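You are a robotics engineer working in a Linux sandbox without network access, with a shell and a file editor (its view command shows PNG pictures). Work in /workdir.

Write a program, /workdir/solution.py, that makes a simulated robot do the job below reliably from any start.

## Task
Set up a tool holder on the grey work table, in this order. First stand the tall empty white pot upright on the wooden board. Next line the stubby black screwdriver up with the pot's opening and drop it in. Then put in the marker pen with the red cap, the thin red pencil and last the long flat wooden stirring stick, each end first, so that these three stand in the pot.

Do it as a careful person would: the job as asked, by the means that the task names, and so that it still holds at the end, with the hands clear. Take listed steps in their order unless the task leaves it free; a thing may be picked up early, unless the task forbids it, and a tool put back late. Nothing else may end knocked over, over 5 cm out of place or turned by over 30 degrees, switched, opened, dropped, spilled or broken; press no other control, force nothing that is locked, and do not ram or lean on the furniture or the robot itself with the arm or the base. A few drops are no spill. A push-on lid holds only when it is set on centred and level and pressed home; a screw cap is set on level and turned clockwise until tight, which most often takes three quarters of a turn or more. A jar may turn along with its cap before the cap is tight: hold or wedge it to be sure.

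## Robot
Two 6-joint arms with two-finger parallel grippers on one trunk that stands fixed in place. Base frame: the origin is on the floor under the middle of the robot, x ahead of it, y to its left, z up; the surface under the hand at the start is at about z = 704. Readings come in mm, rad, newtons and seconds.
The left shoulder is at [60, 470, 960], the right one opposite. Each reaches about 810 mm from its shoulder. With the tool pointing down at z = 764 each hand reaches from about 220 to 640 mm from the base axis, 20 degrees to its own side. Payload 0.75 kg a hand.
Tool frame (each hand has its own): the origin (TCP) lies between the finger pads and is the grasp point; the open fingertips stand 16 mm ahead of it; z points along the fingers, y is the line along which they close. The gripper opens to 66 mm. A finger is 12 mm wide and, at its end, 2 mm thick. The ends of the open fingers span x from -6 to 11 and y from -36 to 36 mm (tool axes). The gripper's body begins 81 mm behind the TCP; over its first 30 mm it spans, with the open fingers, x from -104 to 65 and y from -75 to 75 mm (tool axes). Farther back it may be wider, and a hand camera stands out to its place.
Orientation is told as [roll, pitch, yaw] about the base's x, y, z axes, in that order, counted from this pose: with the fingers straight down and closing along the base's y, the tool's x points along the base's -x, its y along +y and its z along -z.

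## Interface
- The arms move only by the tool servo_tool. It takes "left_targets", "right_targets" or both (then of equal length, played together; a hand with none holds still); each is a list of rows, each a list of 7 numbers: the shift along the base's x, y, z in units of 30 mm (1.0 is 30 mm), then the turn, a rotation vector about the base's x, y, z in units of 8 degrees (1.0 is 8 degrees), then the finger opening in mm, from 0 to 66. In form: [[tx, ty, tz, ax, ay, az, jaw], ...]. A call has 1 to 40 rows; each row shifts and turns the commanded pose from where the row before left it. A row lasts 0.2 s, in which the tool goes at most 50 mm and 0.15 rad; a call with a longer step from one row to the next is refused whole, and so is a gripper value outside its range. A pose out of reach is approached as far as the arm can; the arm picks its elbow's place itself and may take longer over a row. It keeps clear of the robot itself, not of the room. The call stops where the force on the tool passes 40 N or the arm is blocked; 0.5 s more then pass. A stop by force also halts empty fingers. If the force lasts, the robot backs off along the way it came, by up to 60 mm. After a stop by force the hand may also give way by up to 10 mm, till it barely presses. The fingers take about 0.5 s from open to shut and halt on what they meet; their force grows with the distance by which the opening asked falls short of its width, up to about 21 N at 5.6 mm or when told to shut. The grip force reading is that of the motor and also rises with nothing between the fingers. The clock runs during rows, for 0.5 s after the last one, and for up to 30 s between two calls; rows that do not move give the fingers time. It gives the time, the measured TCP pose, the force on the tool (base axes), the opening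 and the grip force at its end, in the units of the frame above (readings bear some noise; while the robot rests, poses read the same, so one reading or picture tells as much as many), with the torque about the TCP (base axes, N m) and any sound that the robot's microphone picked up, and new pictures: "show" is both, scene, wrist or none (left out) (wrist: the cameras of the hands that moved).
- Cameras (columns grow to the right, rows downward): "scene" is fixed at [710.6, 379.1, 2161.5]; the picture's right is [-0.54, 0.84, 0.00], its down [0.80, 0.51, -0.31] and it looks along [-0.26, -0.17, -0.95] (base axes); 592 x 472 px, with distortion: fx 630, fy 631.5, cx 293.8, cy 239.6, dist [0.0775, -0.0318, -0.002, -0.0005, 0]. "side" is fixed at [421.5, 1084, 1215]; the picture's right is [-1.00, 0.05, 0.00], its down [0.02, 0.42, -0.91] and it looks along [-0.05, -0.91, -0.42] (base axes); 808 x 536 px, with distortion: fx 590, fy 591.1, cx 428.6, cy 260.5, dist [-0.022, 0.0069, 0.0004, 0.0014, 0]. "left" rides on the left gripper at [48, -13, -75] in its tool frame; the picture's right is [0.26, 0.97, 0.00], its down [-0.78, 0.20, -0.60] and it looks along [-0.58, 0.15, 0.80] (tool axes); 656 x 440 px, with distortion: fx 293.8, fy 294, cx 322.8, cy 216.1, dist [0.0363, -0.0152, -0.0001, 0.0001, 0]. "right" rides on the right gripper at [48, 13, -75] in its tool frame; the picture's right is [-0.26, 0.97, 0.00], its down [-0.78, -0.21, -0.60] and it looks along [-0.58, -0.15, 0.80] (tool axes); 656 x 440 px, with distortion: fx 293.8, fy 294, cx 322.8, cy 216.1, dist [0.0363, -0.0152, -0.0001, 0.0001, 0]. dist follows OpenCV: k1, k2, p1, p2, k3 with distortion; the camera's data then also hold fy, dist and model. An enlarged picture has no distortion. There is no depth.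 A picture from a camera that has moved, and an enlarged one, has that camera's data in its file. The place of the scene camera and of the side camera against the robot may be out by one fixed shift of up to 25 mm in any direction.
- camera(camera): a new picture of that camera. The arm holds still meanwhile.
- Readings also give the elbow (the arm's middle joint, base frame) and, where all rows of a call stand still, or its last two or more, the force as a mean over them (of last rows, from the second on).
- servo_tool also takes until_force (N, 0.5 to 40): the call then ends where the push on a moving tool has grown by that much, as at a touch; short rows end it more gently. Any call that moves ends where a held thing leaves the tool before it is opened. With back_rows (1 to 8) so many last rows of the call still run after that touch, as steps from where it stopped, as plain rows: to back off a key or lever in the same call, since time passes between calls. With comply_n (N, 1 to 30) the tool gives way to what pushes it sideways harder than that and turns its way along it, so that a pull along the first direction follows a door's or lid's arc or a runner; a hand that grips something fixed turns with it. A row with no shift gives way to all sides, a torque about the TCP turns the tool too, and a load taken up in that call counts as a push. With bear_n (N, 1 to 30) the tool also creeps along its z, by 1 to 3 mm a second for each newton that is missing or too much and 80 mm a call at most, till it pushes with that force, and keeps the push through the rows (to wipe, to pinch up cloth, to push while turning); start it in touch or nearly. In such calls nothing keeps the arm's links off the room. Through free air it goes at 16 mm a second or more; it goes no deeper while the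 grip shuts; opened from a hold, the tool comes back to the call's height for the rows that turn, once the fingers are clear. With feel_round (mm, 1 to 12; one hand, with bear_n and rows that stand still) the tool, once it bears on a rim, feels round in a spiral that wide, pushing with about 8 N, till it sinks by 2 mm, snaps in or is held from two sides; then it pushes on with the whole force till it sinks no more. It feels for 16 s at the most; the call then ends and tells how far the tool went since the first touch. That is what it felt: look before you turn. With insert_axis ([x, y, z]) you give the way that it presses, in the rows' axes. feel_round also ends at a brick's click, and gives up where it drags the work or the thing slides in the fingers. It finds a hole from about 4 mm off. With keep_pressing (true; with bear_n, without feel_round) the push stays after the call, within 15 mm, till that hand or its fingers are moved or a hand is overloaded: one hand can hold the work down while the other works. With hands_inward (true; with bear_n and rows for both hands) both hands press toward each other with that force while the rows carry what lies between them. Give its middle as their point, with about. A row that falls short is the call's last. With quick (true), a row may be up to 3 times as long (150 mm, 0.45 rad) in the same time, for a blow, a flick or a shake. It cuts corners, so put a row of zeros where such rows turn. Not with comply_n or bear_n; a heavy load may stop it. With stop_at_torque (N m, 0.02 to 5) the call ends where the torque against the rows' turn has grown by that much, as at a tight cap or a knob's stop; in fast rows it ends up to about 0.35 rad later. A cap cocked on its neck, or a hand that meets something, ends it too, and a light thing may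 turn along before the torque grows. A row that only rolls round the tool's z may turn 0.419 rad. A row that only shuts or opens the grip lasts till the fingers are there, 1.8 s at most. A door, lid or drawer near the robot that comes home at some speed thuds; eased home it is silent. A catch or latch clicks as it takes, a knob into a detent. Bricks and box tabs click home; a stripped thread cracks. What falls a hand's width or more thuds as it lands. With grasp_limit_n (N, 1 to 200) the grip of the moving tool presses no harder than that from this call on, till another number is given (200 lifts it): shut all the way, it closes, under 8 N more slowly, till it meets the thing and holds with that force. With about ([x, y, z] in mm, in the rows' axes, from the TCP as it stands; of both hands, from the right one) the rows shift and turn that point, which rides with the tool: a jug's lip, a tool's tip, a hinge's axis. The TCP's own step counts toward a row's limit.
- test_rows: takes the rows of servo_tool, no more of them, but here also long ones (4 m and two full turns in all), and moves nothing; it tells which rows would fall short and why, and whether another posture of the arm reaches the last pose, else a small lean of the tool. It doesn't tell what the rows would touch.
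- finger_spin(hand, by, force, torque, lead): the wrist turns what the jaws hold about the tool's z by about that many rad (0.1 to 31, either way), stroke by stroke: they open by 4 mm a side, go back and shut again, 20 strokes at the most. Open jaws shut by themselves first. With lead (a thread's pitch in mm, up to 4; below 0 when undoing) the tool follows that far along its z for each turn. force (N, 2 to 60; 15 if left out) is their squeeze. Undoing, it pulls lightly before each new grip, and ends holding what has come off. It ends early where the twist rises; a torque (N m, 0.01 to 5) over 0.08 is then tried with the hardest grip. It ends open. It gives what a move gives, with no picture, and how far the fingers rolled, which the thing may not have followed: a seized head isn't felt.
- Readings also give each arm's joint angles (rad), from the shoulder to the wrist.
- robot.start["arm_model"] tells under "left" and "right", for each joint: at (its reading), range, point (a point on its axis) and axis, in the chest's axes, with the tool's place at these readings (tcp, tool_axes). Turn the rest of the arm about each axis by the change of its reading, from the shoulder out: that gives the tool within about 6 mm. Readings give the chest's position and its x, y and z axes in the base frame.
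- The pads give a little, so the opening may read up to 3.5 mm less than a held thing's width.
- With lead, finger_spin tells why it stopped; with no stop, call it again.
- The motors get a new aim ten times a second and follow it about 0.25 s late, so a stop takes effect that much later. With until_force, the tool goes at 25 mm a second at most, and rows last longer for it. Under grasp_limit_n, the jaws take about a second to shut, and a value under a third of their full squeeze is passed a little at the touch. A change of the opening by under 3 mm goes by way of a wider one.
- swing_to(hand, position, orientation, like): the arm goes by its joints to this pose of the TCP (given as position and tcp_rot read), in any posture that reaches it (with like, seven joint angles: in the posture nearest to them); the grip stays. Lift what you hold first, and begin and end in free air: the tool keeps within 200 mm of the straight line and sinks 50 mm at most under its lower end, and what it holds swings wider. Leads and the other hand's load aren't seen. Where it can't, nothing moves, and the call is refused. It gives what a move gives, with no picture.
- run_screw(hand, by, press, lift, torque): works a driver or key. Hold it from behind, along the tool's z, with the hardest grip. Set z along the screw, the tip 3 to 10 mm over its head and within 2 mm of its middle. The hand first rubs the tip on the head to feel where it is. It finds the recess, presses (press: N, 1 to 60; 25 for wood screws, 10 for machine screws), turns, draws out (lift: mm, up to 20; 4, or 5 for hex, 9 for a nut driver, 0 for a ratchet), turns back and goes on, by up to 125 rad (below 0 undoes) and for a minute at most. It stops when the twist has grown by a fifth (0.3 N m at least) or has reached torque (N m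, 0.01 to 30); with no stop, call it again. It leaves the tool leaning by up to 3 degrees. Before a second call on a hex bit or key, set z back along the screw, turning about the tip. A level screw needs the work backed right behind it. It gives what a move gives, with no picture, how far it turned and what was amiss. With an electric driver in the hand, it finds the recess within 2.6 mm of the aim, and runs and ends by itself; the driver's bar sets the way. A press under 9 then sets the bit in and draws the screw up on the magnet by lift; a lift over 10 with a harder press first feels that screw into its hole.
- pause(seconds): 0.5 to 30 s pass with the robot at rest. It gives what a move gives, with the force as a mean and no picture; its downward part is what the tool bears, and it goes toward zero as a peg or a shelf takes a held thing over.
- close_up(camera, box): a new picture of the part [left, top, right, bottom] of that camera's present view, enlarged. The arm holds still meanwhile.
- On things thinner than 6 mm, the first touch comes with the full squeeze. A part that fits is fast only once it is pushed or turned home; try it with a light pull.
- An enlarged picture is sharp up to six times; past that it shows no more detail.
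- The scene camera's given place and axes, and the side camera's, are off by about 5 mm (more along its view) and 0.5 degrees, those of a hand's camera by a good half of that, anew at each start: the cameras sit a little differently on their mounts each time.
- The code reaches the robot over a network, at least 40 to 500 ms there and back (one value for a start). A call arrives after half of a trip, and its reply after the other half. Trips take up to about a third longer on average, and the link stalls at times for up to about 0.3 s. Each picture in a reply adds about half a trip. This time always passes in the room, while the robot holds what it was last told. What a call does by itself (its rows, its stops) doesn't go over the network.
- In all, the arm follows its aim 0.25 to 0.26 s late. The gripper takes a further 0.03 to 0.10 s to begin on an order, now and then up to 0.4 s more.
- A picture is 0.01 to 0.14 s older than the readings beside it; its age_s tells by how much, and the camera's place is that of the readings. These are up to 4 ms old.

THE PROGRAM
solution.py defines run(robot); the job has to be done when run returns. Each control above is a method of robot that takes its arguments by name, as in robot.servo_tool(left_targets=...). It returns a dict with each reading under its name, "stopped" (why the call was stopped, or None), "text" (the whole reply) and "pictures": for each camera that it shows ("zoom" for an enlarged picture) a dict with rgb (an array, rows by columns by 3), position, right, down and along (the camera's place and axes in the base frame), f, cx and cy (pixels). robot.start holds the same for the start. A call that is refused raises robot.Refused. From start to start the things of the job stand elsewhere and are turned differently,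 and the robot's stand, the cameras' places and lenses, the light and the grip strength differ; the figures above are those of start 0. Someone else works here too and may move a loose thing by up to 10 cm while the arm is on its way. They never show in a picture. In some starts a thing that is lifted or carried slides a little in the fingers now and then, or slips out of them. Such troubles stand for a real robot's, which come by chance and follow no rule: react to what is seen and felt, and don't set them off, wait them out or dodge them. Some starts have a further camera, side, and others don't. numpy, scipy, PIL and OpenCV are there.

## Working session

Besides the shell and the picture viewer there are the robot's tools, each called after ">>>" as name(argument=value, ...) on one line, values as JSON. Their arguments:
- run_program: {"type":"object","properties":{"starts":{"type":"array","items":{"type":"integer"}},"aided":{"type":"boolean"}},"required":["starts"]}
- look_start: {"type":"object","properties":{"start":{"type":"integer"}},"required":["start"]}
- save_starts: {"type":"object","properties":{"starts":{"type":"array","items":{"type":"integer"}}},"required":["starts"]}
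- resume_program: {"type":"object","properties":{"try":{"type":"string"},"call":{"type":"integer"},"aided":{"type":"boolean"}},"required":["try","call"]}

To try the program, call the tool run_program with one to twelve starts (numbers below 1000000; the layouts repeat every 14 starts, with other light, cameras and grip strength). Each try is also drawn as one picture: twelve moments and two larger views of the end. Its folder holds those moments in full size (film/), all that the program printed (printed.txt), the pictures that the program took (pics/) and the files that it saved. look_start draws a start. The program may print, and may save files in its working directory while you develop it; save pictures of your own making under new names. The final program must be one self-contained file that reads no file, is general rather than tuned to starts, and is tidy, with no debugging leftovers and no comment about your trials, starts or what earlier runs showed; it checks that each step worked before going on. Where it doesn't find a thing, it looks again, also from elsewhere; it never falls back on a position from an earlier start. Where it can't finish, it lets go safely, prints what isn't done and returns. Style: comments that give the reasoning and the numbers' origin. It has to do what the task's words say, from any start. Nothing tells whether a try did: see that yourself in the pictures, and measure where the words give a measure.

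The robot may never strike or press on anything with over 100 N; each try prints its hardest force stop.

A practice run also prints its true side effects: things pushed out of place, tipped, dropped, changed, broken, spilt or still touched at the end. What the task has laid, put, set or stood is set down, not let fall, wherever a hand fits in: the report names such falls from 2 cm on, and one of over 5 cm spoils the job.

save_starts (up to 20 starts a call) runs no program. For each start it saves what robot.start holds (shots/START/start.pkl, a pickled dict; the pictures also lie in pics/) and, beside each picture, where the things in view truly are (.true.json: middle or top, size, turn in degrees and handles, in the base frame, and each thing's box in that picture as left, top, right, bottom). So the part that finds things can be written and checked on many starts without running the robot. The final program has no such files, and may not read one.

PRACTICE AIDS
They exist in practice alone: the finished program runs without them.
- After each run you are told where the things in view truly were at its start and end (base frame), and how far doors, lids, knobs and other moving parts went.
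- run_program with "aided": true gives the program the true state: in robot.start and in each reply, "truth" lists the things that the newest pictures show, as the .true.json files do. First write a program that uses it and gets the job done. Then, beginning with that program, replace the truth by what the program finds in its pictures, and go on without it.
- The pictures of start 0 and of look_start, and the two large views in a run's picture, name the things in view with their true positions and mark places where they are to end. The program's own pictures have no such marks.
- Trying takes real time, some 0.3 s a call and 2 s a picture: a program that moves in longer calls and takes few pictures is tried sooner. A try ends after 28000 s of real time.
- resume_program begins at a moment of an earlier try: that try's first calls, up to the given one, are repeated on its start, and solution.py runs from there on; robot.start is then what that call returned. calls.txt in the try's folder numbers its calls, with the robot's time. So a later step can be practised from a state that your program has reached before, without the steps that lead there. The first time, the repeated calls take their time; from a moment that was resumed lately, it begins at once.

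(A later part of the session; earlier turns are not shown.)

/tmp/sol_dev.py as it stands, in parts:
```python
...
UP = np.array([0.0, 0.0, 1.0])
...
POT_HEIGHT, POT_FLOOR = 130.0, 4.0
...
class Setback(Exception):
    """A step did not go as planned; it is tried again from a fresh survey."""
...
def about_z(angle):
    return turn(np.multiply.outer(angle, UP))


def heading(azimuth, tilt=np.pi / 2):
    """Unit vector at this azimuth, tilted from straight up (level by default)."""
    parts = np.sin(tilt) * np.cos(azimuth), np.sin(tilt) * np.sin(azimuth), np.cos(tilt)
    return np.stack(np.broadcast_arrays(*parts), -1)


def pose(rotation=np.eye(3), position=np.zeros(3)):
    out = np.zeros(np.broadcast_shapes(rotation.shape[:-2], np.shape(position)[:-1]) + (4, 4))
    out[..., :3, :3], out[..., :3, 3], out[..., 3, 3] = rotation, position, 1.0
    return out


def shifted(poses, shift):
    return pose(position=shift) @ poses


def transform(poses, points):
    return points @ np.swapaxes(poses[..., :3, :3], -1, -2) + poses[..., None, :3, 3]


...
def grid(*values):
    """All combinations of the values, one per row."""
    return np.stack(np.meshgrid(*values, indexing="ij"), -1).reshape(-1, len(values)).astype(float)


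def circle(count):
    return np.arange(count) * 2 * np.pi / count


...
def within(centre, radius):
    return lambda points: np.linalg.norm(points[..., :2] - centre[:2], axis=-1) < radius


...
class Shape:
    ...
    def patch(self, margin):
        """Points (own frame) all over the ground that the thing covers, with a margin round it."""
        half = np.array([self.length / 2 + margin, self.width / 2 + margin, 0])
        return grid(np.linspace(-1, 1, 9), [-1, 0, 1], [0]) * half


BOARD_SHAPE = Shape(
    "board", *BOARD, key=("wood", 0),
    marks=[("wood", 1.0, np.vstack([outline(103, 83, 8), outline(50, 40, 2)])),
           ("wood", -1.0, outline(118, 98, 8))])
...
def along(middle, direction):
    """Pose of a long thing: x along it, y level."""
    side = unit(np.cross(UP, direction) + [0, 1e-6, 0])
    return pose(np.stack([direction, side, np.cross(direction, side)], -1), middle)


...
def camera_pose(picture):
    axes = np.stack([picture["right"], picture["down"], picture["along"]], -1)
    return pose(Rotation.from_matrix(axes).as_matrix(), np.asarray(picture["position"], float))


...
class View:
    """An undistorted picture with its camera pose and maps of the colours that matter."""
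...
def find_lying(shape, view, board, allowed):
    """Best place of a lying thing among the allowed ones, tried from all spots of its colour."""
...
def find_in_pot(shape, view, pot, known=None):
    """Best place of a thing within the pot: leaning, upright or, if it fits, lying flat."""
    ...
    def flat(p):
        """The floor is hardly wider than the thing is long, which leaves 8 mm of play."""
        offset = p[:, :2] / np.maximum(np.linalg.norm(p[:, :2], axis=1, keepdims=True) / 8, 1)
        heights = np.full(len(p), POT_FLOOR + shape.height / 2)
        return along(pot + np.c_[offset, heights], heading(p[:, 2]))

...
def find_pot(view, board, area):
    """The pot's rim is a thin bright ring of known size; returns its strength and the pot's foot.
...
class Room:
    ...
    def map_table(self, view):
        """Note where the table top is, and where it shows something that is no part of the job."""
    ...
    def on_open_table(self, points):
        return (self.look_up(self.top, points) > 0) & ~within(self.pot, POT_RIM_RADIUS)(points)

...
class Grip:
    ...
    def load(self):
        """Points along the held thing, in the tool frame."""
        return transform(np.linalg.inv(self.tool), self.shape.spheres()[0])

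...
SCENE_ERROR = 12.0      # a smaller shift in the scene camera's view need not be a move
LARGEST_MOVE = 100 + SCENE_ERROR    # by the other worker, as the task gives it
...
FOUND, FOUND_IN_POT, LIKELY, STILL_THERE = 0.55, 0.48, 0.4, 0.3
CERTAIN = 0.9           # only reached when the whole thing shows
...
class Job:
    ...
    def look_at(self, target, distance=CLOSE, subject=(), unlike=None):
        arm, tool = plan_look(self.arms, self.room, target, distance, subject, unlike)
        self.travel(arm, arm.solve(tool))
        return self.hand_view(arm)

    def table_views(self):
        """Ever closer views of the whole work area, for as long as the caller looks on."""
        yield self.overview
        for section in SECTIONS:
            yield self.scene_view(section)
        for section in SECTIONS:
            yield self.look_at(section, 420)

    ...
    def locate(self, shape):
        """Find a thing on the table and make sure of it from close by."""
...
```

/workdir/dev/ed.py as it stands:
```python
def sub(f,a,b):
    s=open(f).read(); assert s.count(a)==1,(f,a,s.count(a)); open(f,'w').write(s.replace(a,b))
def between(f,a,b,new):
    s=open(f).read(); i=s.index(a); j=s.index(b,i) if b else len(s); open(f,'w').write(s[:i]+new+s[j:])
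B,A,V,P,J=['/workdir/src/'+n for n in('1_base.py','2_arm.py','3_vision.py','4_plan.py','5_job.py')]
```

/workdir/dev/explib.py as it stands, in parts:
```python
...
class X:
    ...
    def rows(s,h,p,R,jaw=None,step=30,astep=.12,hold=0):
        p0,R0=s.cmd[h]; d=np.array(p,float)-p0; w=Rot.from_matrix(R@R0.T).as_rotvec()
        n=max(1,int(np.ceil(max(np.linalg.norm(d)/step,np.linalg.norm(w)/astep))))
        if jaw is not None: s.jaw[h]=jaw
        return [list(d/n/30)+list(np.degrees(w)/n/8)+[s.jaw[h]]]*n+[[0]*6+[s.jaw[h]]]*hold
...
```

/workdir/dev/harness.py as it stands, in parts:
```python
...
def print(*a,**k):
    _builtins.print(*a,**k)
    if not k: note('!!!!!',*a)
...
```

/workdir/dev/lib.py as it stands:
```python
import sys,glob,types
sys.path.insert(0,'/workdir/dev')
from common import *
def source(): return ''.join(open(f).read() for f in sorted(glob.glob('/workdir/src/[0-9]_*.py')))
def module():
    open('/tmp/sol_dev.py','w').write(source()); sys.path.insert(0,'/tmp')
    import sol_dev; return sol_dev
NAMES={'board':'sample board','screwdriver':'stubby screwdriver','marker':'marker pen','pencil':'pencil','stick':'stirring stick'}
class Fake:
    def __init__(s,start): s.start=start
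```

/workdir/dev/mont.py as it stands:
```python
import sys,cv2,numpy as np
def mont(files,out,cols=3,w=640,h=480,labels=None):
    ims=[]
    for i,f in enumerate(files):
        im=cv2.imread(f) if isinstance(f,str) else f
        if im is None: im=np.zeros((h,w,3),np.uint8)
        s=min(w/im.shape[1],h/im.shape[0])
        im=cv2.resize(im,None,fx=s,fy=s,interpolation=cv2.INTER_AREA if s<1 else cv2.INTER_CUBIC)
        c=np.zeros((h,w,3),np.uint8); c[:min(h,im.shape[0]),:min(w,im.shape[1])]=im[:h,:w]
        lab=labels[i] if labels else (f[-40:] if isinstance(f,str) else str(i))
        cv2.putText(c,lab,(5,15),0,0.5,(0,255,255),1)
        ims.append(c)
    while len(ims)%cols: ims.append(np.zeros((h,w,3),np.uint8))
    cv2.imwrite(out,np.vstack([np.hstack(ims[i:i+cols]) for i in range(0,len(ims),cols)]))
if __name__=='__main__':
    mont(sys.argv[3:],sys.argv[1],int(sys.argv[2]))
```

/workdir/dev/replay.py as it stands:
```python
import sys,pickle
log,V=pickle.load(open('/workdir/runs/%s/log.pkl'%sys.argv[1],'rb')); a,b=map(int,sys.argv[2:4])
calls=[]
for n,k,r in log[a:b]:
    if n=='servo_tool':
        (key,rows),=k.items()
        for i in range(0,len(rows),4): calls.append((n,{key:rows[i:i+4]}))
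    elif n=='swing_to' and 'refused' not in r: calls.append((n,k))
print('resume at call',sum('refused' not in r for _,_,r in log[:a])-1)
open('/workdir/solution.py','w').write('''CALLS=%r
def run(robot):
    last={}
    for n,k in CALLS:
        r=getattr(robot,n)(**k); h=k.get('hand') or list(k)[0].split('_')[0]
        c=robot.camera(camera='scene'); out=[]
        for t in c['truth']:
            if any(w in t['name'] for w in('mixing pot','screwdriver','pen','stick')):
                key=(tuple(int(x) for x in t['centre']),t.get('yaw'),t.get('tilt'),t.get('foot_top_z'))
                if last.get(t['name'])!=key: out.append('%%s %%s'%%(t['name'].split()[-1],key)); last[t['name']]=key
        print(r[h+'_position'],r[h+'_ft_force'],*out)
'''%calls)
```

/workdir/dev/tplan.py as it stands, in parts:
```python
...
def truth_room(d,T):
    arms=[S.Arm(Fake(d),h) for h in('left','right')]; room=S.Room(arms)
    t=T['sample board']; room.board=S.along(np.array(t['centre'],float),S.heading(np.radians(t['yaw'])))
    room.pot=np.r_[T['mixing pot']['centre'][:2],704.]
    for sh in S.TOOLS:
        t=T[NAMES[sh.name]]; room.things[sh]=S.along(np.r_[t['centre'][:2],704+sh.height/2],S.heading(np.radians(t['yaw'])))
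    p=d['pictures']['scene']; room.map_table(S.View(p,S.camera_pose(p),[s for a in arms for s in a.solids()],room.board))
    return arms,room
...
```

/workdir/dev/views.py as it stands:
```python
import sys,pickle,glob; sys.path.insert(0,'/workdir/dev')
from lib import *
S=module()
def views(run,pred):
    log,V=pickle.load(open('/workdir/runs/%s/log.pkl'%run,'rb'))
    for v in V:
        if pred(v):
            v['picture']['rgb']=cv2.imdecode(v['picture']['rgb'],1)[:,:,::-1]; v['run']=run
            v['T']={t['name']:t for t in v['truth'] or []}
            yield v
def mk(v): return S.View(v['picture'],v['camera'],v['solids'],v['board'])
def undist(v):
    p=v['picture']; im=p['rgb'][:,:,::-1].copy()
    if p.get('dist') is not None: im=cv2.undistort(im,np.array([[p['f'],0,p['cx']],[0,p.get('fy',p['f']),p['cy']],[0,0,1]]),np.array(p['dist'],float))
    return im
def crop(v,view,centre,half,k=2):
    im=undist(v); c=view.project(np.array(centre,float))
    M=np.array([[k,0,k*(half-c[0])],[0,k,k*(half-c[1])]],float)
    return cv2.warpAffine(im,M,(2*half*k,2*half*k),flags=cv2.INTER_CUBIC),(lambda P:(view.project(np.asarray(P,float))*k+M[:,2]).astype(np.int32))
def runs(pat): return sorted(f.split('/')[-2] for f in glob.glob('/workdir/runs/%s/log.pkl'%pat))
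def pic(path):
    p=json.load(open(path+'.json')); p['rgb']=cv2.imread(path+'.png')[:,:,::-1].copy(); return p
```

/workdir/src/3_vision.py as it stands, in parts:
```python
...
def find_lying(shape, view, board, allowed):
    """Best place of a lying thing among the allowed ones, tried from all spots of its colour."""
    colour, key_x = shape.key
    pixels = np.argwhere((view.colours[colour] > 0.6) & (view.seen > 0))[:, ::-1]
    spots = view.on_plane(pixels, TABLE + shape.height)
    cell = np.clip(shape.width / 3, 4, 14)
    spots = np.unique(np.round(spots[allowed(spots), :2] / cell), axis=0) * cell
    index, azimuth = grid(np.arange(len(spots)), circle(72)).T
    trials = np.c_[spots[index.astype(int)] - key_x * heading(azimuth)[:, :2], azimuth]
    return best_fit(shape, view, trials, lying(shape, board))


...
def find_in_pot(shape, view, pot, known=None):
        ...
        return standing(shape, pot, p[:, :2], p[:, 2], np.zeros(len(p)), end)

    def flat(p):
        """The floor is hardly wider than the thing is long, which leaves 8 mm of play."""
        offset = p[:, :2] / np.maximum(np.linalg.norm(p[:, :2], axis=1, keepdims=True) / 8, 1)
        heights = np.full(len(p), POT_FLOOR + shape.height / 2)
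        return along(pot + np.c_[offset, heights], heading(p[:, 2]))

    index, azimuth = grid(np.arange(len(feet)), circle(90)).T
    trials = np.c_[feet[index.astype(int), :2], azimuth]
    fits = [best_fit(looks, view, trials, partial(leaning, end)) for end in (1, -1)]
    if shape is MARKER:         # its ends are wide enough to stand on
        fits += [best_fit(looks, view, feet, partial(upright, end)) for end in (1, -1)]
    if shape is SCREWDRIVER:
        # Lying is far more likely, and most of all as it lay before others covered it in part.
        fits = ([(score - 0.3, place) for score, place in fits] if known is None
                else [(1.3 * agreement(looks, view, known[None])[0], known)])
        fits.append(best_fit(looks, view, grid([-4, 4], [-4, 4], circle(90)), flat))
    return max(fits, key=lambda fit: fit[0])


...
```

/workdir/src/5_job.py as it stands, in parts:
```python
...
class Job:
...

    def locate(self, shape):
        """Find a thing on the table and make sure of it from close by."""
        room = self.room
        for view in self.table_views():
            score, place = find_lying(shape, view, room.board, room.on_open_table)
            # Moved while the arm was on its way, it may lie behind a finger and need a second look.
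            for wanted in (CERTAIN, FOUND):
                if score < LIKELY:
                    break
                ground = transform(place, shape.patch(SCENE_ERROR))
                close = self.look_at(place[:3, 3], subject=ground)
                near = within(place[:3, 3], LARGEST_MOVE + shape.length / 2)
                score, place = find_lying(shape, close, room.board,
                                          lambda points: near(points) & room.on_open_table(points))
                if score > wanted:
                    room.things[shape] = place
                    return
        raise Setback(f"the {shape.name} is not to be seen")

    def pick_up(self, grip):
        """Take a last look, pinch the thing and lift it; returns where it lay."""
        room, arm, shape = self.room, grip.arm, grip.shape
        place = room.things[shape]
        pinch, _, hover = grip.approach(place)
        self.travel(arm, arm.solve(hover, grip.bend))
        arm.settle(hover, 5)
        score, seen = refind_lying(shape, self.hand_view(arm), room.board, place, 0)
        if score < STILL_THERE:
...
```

```bash
cd /workdir; cat > /tmp/e.py <<'E'
import sys; sys.path.insert(0,'/workdir/dev')
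from ed import *
sub(V,"    cell = np.clip(shape.width / 3, 4, 14)\n","""    # No wider than the gap between present and absent marks, so some trial fits it squarely.
    cell = 12 if shape is BOARD_SHAPE else np.clip(shape.width / 3, 4, 6)
""")
between(V,'''    def flat(p):''','''    index, azimuth = grid(np.arange(len(feet))''','''    def flat(p):
        """The floor is hardly wider than the thing is long: 8 mm of play along it, 20 across."""
        offset = np.c_[p[:, :2].clip([-8, -20], [8, 20]), np.zeros(len(p))]
        return pose(about_z(p[:, 2]), pot + (POT_FLOOR + shape.height / 2) * UP) @ pose(position=offset)

''')
sub(V,'''        return pose(about_z(p[:, 2]), pot + (POT_FLOOR + shape.height / 2) * UP) @ pose(position=offset)
''','''        middle = pot + (POT_FLOOR + shape.height / 2) * UP
        return pose(about_z(p[:, 2]), middle) @ pose(position=offset)
''')
sub(V,"grid([-4, 4], [-4, 4], circle(90)), flat))","grid([-4, 4], range(-15, 16, 6), circle(90)), flat))")
between(J,'    def locate(self, shape):','    def pick_up','''    def locate(self, shape):
        """Find a thing on the table and make sure of it from close by.

        A partial match may be a look-alike, so it is only taken if no view leads to a better one.
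        """
        room, best = self.room, (FOUND, None)
        for view in self.table_views():
            score, lead = find_lying(shape, view, room.board, room.on_open_table)
            if score > LIKELY:
                close = self.look_at(lead[:3, 3], subject=transform(lead, shape.patch(SCENE_ERROR)))
                near = within(lead[:3, 3], LARGEST_MOVE + shape.length / 2)
                found = find_lying(shape, close, room.board,
                                   lambda points: near(points) & room.on_open_table(points))
                best = max(best, found, key=lambda match: match[0])
                if best[0] > CERTAIN:
                    break
        if best[1] is None:
            raise Setback(f"the {shape.name} is not to be seen")
        room.things[shape] = best[1]

''')
E
python3 /tmp/e.py; cat > dev/tscrew.py <<'E'
import sys,time; sys.path.insert(0,'/workdir/dev')
from views import *
sh=S.SCREWDRIVER; rows=[]; ims=[]; L=[]
for r in sum([runs(p) for p in sys.argv[1:]],[]):
    for v in views(r,lambda v:'inspect' in v['stack'] or v['stack'][:2]==['look_at','stand_pot']):
        if 'mixing pot' not in v['T']: continue
        c=np.array(v['T']['mixing pot']['centre'],float)
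        inp=lambda n: n in v['T'] and np.hypot(*(v['T'][n]['centre']-c)[:2])<70
        if inp('marker pen'): continue
        view=mk(v); s,pot=S.find_pot(view,v['board'],c[:2]+np.array([[-20],[20]])); off=np.r_[pot[:2]-c[:2],0]
        if s<0.4: continue
        sc,P=S.find_in_pot(sh,view,pot); there=inp(NAMES[sh.name]); t=v['T'].get(NAMES[sh.name])
        e=np.linalg.norm((P[:3,3]-off-t['centre'])[:2]) if there else -1; dy=(np.degrees(np.arctan2(P[1,0],P[0,0]))-t['yaw']+180)%360-180 if there else 0
        rows.append((there,sc,e,dy))
        if (there and (sc<0.6 or abs(dy)>20)) or (not there and sc>0.42):
            im,pr=crop(v,view,c,80); a,b=pr(S.transform(P,np.array([[-47,0,0],[47,0,0]]))); cv2.arrowedLine(im,tuple(map(int,a)),tuple(map(int,b)),(0,255,0),1,cv2.LINE_AA)
            ims.append(im); L.append('%s #%d %.2f'%(r,v['call'],sc))
print('present',' '.join('%.2f/%.0f/%.0f'%x[1:4] for x in sorted(rows) if x[0]))
print('absent',' '.join('%.2f'%x[1] for x in sorted(rows)[::-1] if not x[0])[:200])
if ims: mont(ims,'/tmp/m.png',5,280,280,L)
board=S.along(np.array([415,-41,710.]),S.heading(np.radians(16)))
for n in ('172_right','180_left','189_right'):
    p=pic('runs/022_start73/pics/'+n); w=S.View(p,S.camera_pose(p),(),board)
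    st,pot=S.find_pot(w,board,np.array([421,-33])+np.array([[-50],[50]])); s,P=S.find_in_pot(S.SCREWDRIVER,w,pot); print(n,st,pot,s,P[:3,3]-pot,P[:3,0])
E
python3 dev/tscrew.py '01[4-9]*' '02*'
```

```text
present 0.57/1/2 0.59/2/-8 0.62/4/-7 0.62/4/-6 0.63/4/-6 0.63/4/-6 0.63/3/-5 0.63/4/-6 0.63/4/-4 0.63/3/-5 0.64/4/-5 0.64/4/-4 0.64/4/-6 0.64/4/-4 0.64/3/6 0.64/4/-6 0.64/4/-4 0.64/4/-6 0.65/4/-4 0.65/2/1 0.66/3/-8 0.67/3/7 0.67/2/2 0.68/1/-4 0.68/0/-2 0.68/1/4 0.69/3/4 0.70/1/4 0.70/1/5 0.70/0/1 0.70/1/-4 0.70/1/4 0.71/3/6 0.71/4/-6 0.71/3/2 0.71/2/-4 0.72/2/-6 0.72/5/8 0.72/1/1 0.72/1/4 0.72/3/-5 0.72/3/-8 0.72/1/-2 0.72/3/8 0.73/6/4 0.73/1/-6 0.74/2/-2 0.74/2/-5 0.74/2/4 0.75/3/-5 0.76/1/-3 0.76/4/-5 0.76/1/3 0.76/1/-3 0.76/4/-8 0.77/3/-8 0.77/6/-8 0.77/4/-8 0.77/4/-7 0.79/5/-4 0.79/2/-0 0.79/1/-4 0.79/1/-1 0.80/3/-8 0.80/2/7 0.80/2/2 0.82/1/-8 0.82/2/-7 0.82/1/-7 0.83/5/-7 0.83/2/-7 0.83/4/-3 0.83/2/-1 0.85/2/-7 0.85/5/-3 0.85/2/-3 0.86/2/-2 0.86/2/-3 0.87/4/-3
absent 0.44 0.38 0.38 0.38 0.37 0.35 0.35 0.35 0.35 0.34 0.34 0.34 0.33 0.33 0.33 0.33 0.33 0.32 0.32 0.32 0.32 0.32 0.31 0.31 0.31 0.31 0.31 0.30 0.30 0.30 0.30 0.29 0.29 0.29 0.29 0.29 0.29 0.29 0.29 0.28 
172_right 0.8394664 [425. -24. 716.] 0.6878358572721481 [ 17.66 -10.32  20.5 ] [-0.68 -0.74  0.  ]
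180_left 0.82407695 [424. -26. 716.] 0.585090160369873 [12.79 -3.34 20.5 ] [-0.68 -0.73  0.  ]
189_right 0.6206287 [425. -26. 716.] 0.6674311310052872 [16.3 -9.1 20.5] [-0.69 -0.72  0.  ]
```

View /tmp/m.png

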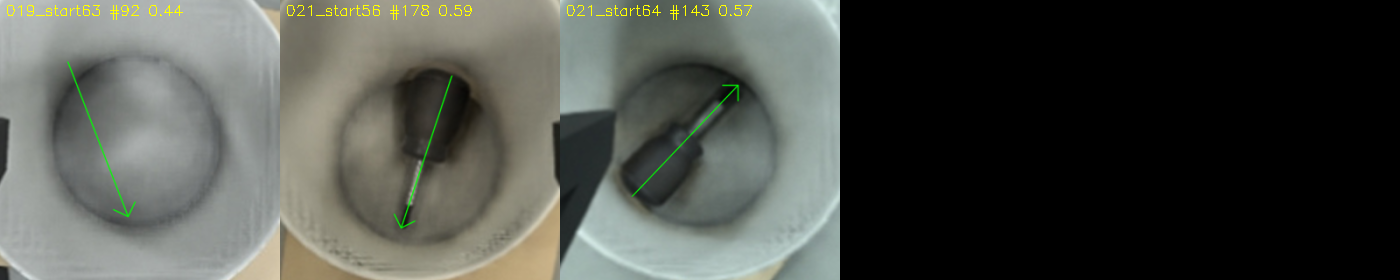

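```bash
cd /workdir; cat > dev/tgrid.py <<'E'
# every finder on the first overview of each logged try, with the search grid shifted at random
import sys,time; sys.path.insert(0,'/workdir/dev')
from views import *
from tplan import truth_room
d,T=load(0); arms,room=truth_room(d,T); rng=np.random.default_rng(int(sys.argv[1])); R={}
for r in sum([runs(p) for p in sys.argv[2:]],[]):
    vs=list(views(r,lambda v:v['stack'][:2]==['take_overview','survey']))
    if len(vs)<2: continue
    v=vs[1]; view=mk(v)
    for k in range(6):
        sh=np.r_[rng.uniform(-7,7,2),0]; view.camera=S.shifted(v['camera'],sh); room.board=S.shifted(v['board'],sh); room.pot=v['pot']+sh; room.things={}; room.map_table(view)
        for t in S.TOOLS+(S.BOARD_SHAPE,):
            t0=time.time()
            if t is S.BOARD_SHAPE:
                w=mk(vs[0]); w.camera=view.camera; s,P=S.find_lying(t,w,None,S.in_work_area)
            else: s,P=S.find_lying(t,view,room.board,room.on_open_table)
            tr=v['T'].get(NAMES[t.name]); e=np.linalg.norm((P[:3,3]-sh-tr['centre'])[:2]) if tr and P is not None else -1
            R.setdefault(t.name,[]).append((s,e,time.time()-t0))
            if s<0.8 or e>25: print(r,t.name,'%.2f %.0f'%(s,e),flush=True)
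for k,x in R.items(): x=np.array(x); print(k,len(x),'score min %.2f'%x[:,0].min(),'err max %.0f'%x[:,1].max(),'time max %.1f'%x[:,2].max())
E
(timeout 560 python3 dev/tgrid.py 1 '019*' '024*' '016*' > /tmp/a.txt 2>&1 &) ; timeout 560 python3 dev/tgrid.py 2 '014*' '015*' '013*' > /tmp/b.txt 2>&1; sleep 15; cat /tmp/a.txt /tmp/b.txt
```

```text
019_start65 pencil 0.76 4
019_start65 pencil 0.76 5
019_start65 pencil 0.76 4
019_start65 pencil 0.76 4
019_start65 pencil 0.76 4
019_start65 pencil 0.76 4
019_start67 pencil 0.19 37
019_start67 pencil 0.20 39
019_start67 pencil 0.20 38
019_start67 pencil 0.19 37
019_start67 pencil 0.21 30
019_start67 pencil 0.20 38
016_start44 stick 0.49 8
016_start44 stick 0.49 8
016_start44 stick 0.50 8
016_start44 stick 0.50 8
016_start44 stick 0.49 8
016_start44 stick 0.49 8
screwdriver 132 score min 0.84 err max 18 time max 0.3
marker 132 score min 0.86 err max 14 time max 0.2
pencil 132 score min 0.19 err max 39 time max 0.3
stick 132 score min 0.49 err max 12 time max 0.5
board 132 score min 1.00 err max 13 time max 0.3
014_start27 pencil 0.54 6
014_start27 pencil 0.54 6
014_start27 pencil 0.54 6
014_start27 pencil 0.54 6
014_start27 pencil 0.54 6
014_start27 pencil 0.54 6
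screwdriver 132 score min 0.84 err max 13 time max 0.4
marker 132 score min 0.81 err max 8 time max 0.1
pencil 132 score min 0.54 err max 9 time max 0.3
stick 132 score min 0.97 err max 10 time max 0.4
board 132 score min 1.00 err max 9 time max 0.3
```

```bash
cd /workdir; (python3 dev/tstick.py pencil '01[4-9]*' '02*' > /tmp/a.txt 2>&1; cp /tmp/m.png /tmp/m_pencil.png) ; python3 dev/tstick.py marker '01[4-9]*' '02*' > /tmp/b.txt 2>&1; cut -c1-500 /tmp/a.txt /tmp/b.txt
```

```text
present 0.25/23/3 0.29/23/1 0.32/17/6 0.37/24/2 0.48/24/2 0.50/26/1 0.50/25/2 0.51/27/1 0.54/23/1 0.55/24/1 0.58/26/1 0.63/17/7 0.67/26/0 0.67/32/2 0.70/21/6 0.70/38/1 0.71/13/11 0.73/15/9 0.73/15/13 0.73/14/10 0.74/14/13 0.75/15/10 0.75/14/9 0.76/8/6 0.77/30/1 0.77/35/2 0.77/17/7 0.77/24/7 0.77/23/1 0.77/13/11 0.77/22/0 0.78/24/1 0.78/16/6 0.78/13/9 0.78/24/11 0.79/15/5 0.79/16/6 0.79/26/1 0.79/36/1 0.79/41/3 0.79/22/12 0.80/25/1 0.80/26/2 0.80/14/10 0.80/42/9 0.80/41/10 0.80/37/1 0.80/42/9 0.8
absent 0.41/21 0.39/24 0.37/24 0.36/23 0.35/19 0.35/19 0.33/20 0.32/20 0.30/19 0.30/21 0.29/17 0.29/20 0.28/18 0.28/21 0.27/20 0.27/22 0.27/27 0.27/20 0.26/19 0.25/21 0.25/20 0.24/20 0.21/14 0.20/31 0.17/16 0.17/13 0.17/13 0.15/13 0.13/14 0.12/35 0.12/14 0.12/36 0.11/19 0.10/14 0.09/14 0.09/35 0.08/13 0.07/14 0.07/17 0.06/19 0.06/14 0.05/17 0.05/35 0.03/14 0.03/20 0.01/24 0.00/25 0.00/23 0.00/22 0.00/22 
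present 0.44/6/3 0.49/5/7 0.49/27/20 0.49/46/34 0.49/25/22 0.49/24/16 0.54/9/1 0.54/8/11 0.55/23/3 0.58/7/7 0.59/43/10 0.59/29/4 0.59/25/3 0.60/26/4 0.62/8/4 0.65/15/19 0.68/25/4 0.69/23/3 0.73/23/3 0.74/25/4 0.75/26/2 0.75/24/4 0.75/27/4 0.77/23/3 0.77/22/4 0.77/25/3 0.78/26/2 0.78/24/3 0.80/23/5 0.81/30/4 0.81/28/2 0.82/23/3 0.82/26/3 0.82/22/4 0.83/24/3 0.83/23/3 0.83/8/6 0.83/24/3 0.83/24/3 0.83/29/3 0.83/24/3 0.84/27/4 0.84/25/3 0.84/50/3 0.85/26/4 0.85/26/3 0.85/26/3 0.85/25/4 0.85/27/3 0.
absent 0.03/26 0.03/18 0.03/12 0.02/9 0.02/11 0.02/9 0.02/12 0.02/16 0.02/13 0.02/18 0.02/12 0.02/13 0.01/13 0.01/10 0.01/12 0.01/12 0.01/12 0.00/12 0.00/12 0.00/12 0.00/12 0.00/16 0.00/15 0.00/15 0.00/15 0.00/15 0.00/15 0.00/14 0.00/14 0.00/13 0.00/13 0.00/13 0.00/13 0.00/12 0.00/12 0.00/12 0.00/12 0.00/11 -0.00/1 -0.00/1 -0.00/1 -0.00/1 -0.00/1 -0.00/1 -0.00/1 -0.00/1 -0.00/1 -0.00/1 -0.00/1 -0.00/1 -0
```

```bash
cd /workdir; ls runs/022_start75/pics/*.png | sed -n '24,60p' | xargs -n1 basename | tr '\n' ' '; echo; ls runs/022_start79/pics/*.png | sed -n '24,60p' | xargs -n1 basename | tr '\n' ' '; python3 - <<'E'
import sys,glob; sys.path.insert(0,'/workdir/dev')
from common import *
def after_zoom(r):
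    f=sorted(glob.glob('/workdir/runs/%s/pics/*.png'%r)); z=[i for i,x in enumerate(f) if 'zoom' in x][2:]
    return [f[i+k] for i in z for k in (0,1)]
F=after_zoom('022_start75'); mont([cv2.imread(f) for f in F],'/tmp/m.png',4,480,340,[f[-14:] for f in F])
E
```

```text
103_left.png 107_scene.png 111_right.png 117_right.png 141_zoom.png 169_left.png 174_scene.png 178_right.png 189_left.png 210_zoom.png 232_left.png 237_scene.png 241_right.png 246_right.png 267_zoom.png 298_left.png 302_scene.png 305_left.png 308_left.png 325_zoom.png 352_left.png 
112_left.png 117_scene.png 120_right.png 125_right.png 145_zoom.png 170_right.png 174_scene.png 178_right.png 182_right.png 205_scene.png 209_right.png 215_right.png 252_scene.png 256_right.png 260_right.png 283_zoom.png 307_right.png 312_scene.png 316_right.png 323_right.png 341_zoom.png 365_right.png 369_scene.png 372_left.png 375_left.png 395_zoom.png 426_right.png 
```

View /tmp/m.png

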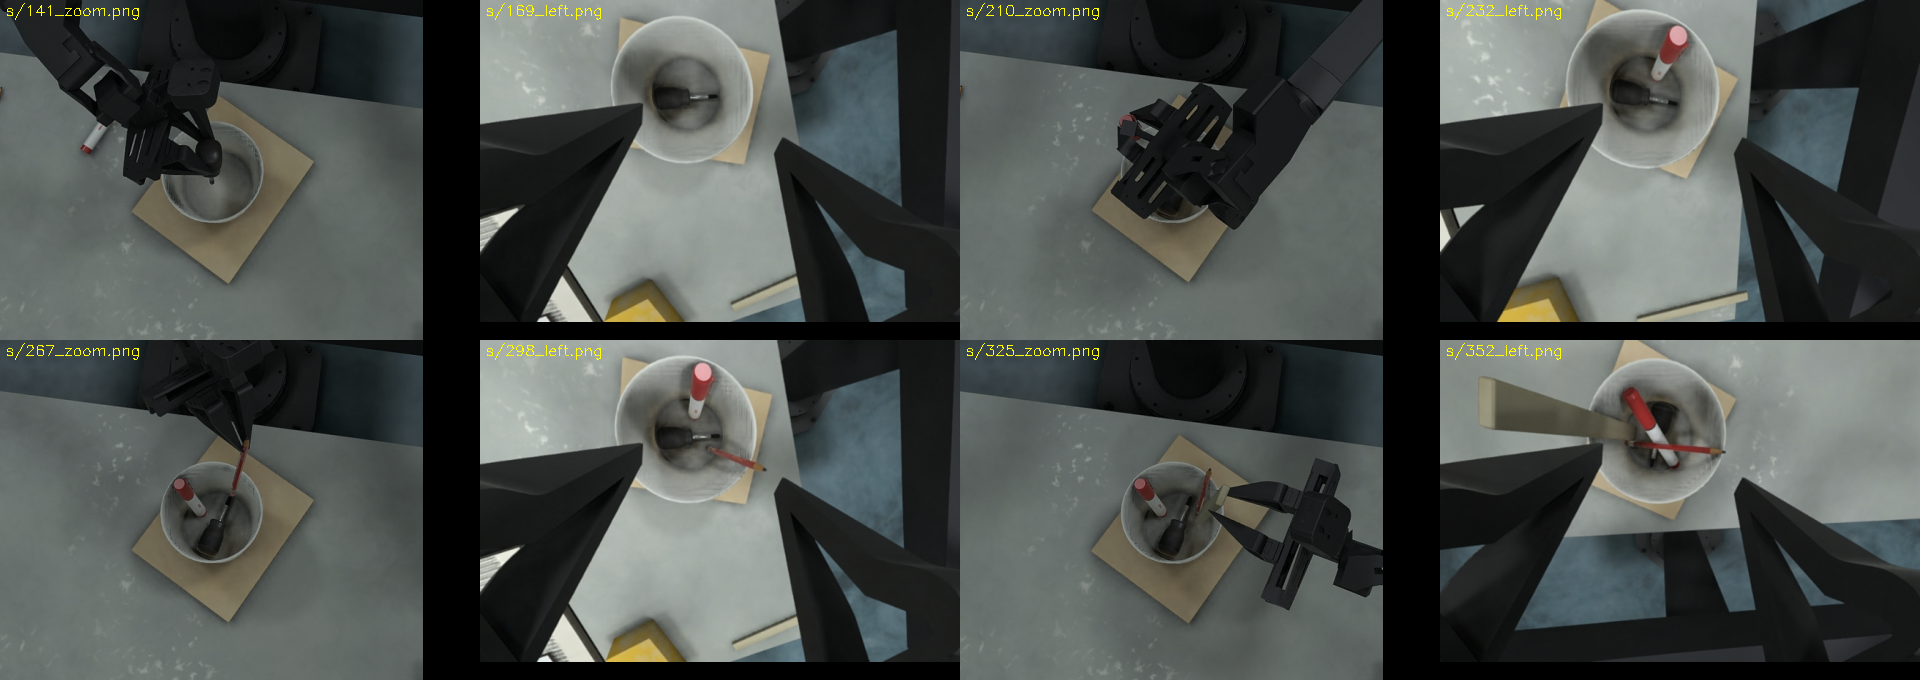

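```bash
cd /workdir; python3 dev/replay.py 021_start62 315 343
```

```text
resume at call 314
```

>>> resume_program(try="021_start62", call=314, aided=true)

```text
start 62: the program ran to its end; ended at 452 s after 66 calls; force stops 0; side effects: none; picture: runs/025_start62/film.png
truly, at the start (base frame, mm): mixing pot middle [486.0, 91.0, 769.0], turned 78.0 degrees; sample board middle [407.0, -137.0, 710.0], turned 2.0 degrees; stubby screwdriver middle [476.0, -505.0, 720.0], turned -134.0 degrees; marker pen middle [555.0, -293.0, 713.0], turned 162.0 degrees; pencil middle [361.0, -325.0, 708.0], turned -144.0 degrees; stirring stick middle [482.0, 283.0, 708.0], turned 10.0 degrees
truly, at the end (base frame, mm): mixing pot middle [401.0, -123.0, 781.0], turned 84.0 degrees; sample board middle [407.0, -137.0, 710.0], turned 2.0 degrees; stubby screwdriver middle [398.0, -120.0, 736.0], turned -28.0 degrees; marker pen middle [436.0, -106.0, 787.0], turned 44.0 degrees; pencil middle [399.0, -116.0, 786.0], turned 103.0 degrees; stirring stick middle [420.0, -69.0, 839.0], turned -108.0 degrees
truly, parts that move: lifter lever turns from 48 (shut) to 0 (open) degrees: 48 at the start, 48 to 48 on the way, 48 at the end
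-106.0, 98, [788.0, 1026.0])
[431.5, -41.7, 965.7] [3.1, -1.3, 4.9] stick ((412, -69, 887), -107.0, 98, [767.0, 1006.0])
[434.2, -42.7, 955.7] [-7.4, 6.3, 2.5] stick ((414, -70, 876), -111.0, 98, [757.0, 996.0])
[436.2, -43.0, 954.6] [-11.9, 10.5, 1.4] stick ((417, -70, 876), -109.0, 98, [756.0, 995.0])
[437.2, -43.3, 947.4] [-10.0, 8.7, 4.0] stick ((418, -70, 869), -108.0, 98, [749.0, 989.0])
[438.0, -43.9, 940.1] [-0.8, 1.3, 4.4] stick ((418, -71, 861), -108.0, 98, [741.0, 980.0])
[438.4, -44.0, 932.4] [3.4, -1.9, 5.5] stick ((418, -71, 854), -107.0, 98, [735.0, 974.0])
[438.2, -44.0, 926.9] [2.7, -1.9, 4.7] stick ((418, -71, 849), -107.0, 98, [729.0, 968.0])
[438.1, -43.9, 921.8] [-4.0, 3.8, 5.2] stick ((417, -71, 844), -109.0, 98, [724.0, 963.0])
[438.5, -44.1, 918.1] [-5.0, 3.9, 4.0] pencil ((403, -176, 805), -87.0, 90, [720.0, 891.0]) stick ((418, -71, 840), -107.0, 98, [721.0, 960.0])
[439.3, -44.3, 917.5] [3.1, -1.8, 4.9] pencil ((402, -176, 805), -90.0, 90, [720.0, 891.0]) stick ((419, -71, 839), -106.0, 98, [720.0, 959.0])
[439.8, -43.9, 917.3] [4.7, -2.5, 5.6] pen ((439, -114, 787), 18.0, 76, [719.0, 855.0]) pencil ((396, -177, 805), -112.0, 94, [720.0, 890.0]) stick ((419, -71, 839), -107.0, 98, [720.0, 958.0])
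[439.8, -43.8, 917.2] [4.2, -3.1, 6.5] pen ((438, -111, 787), 28.0, 76, [719.0, 855.0]) pencil ((366, -137, 796), 147.0, 112, [719.0, 873.0]) stick ((419, -71, 839), -107.0, 99, [720.0, 958.0])
[439.7, -43.7, 917.0] [1.5, -1.7, 8.0] pen ((436, -106, 787), 44.0, 76, [719.0, 856.0]) pencil ((397, -116, 786), 104.0, 78, [719.0, 854.0]) stick ((419, -71, 839), -106.0, 99, [720.0, 958.0])
[439.1, -43.3, 917.0] [7.1, -4.8, 2.5] pencil ((398, -116, 786), 103.0, 77, [719.0, 854.0]) stick ((419, -71, 839), -105.0, 99, [720.0, 958.0])
[436.8, -41.6, 912.0] [6.6, -5.8, 0.8] pencil ((399, -116, 786), 103.0, 77, [719.0, 854.0]) stick ((420, -69, 839), -108.0, 101, [720.0, 957.0])
[436.5, -41.4, 911.2] [2.3, -1.8, 0.8]
[436.2, -40.9, 910.2] [3.0, -2.3, -5.3]
[435.0, -41.0, 911.9] [-0.7, 0.5, -8.1]
[435.8, -41.7, 924.3] [1.7, -2.5, -7.5]
[442.6, -27.7, 939.9] [19.1, -16.5, -6.9]
[446.5, -15.2, 949.1] [19.3, -14.8, -6.5]
[445.8, -14.1, 988.5] [-0.6, -0.4, -8.5]
[446.4, -14.2, 990.5] [-1.2, -0.7, -8.6]
[478.0, 180.6, 1037.7] [18.4, -7.6, -0.6]
[422.1, 379.6, 1081.2] [15.8, -0.4, 4.3]
[286.4, 531.5, 1101.9] [11.3, 2.4, 7.1]
[389.2, -447.0, 1093.7] [-13.9, -0.7, -11.1]
[439.9, -302.0, 1053.0] [-19.2, -7.0, -9.7]
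[413.1, -139.9, 980.1] [-23.2, -17.0, -7.9]
```

```bash
cd /workdir; ls; wc -l src/*; cat dev/final.sh dev/build.sh; ls runs | tail -30
```

```text
bak
dev
pics
runs
shots
solution.py
src
start0
  246 src/1_base.py
  242 src/2_arm.py
  287 src/3_vision.py
  400 src/4_plan.py
  438 src/5_job.py
 1613 total
cd /workdir; cat src/[0-9]_*.py > solution.py; python3 -c "import ast;ast.parse(open('/workdir/solution.py').read())"
cd /workdir; cat src/[0-9]_*.py dev/harness.py > solution.py; python3 -c "import ast;ast.parse(open('/workdir/solution.py').read())"
019_start61
019_start62
019_start63
019_start64
019_start65
019_start66
019_start67
021_start55
021_start56
021_start57
021_start60
021_start61
021_start62
021_start64
021_start66
022_start68
022_start69
022_start70
022_start71
022_start72
022_start73
022_start74
022_start75
022_start76
022_start77
022_start78
022_start79
024_start72
024_start73
025_start62
```

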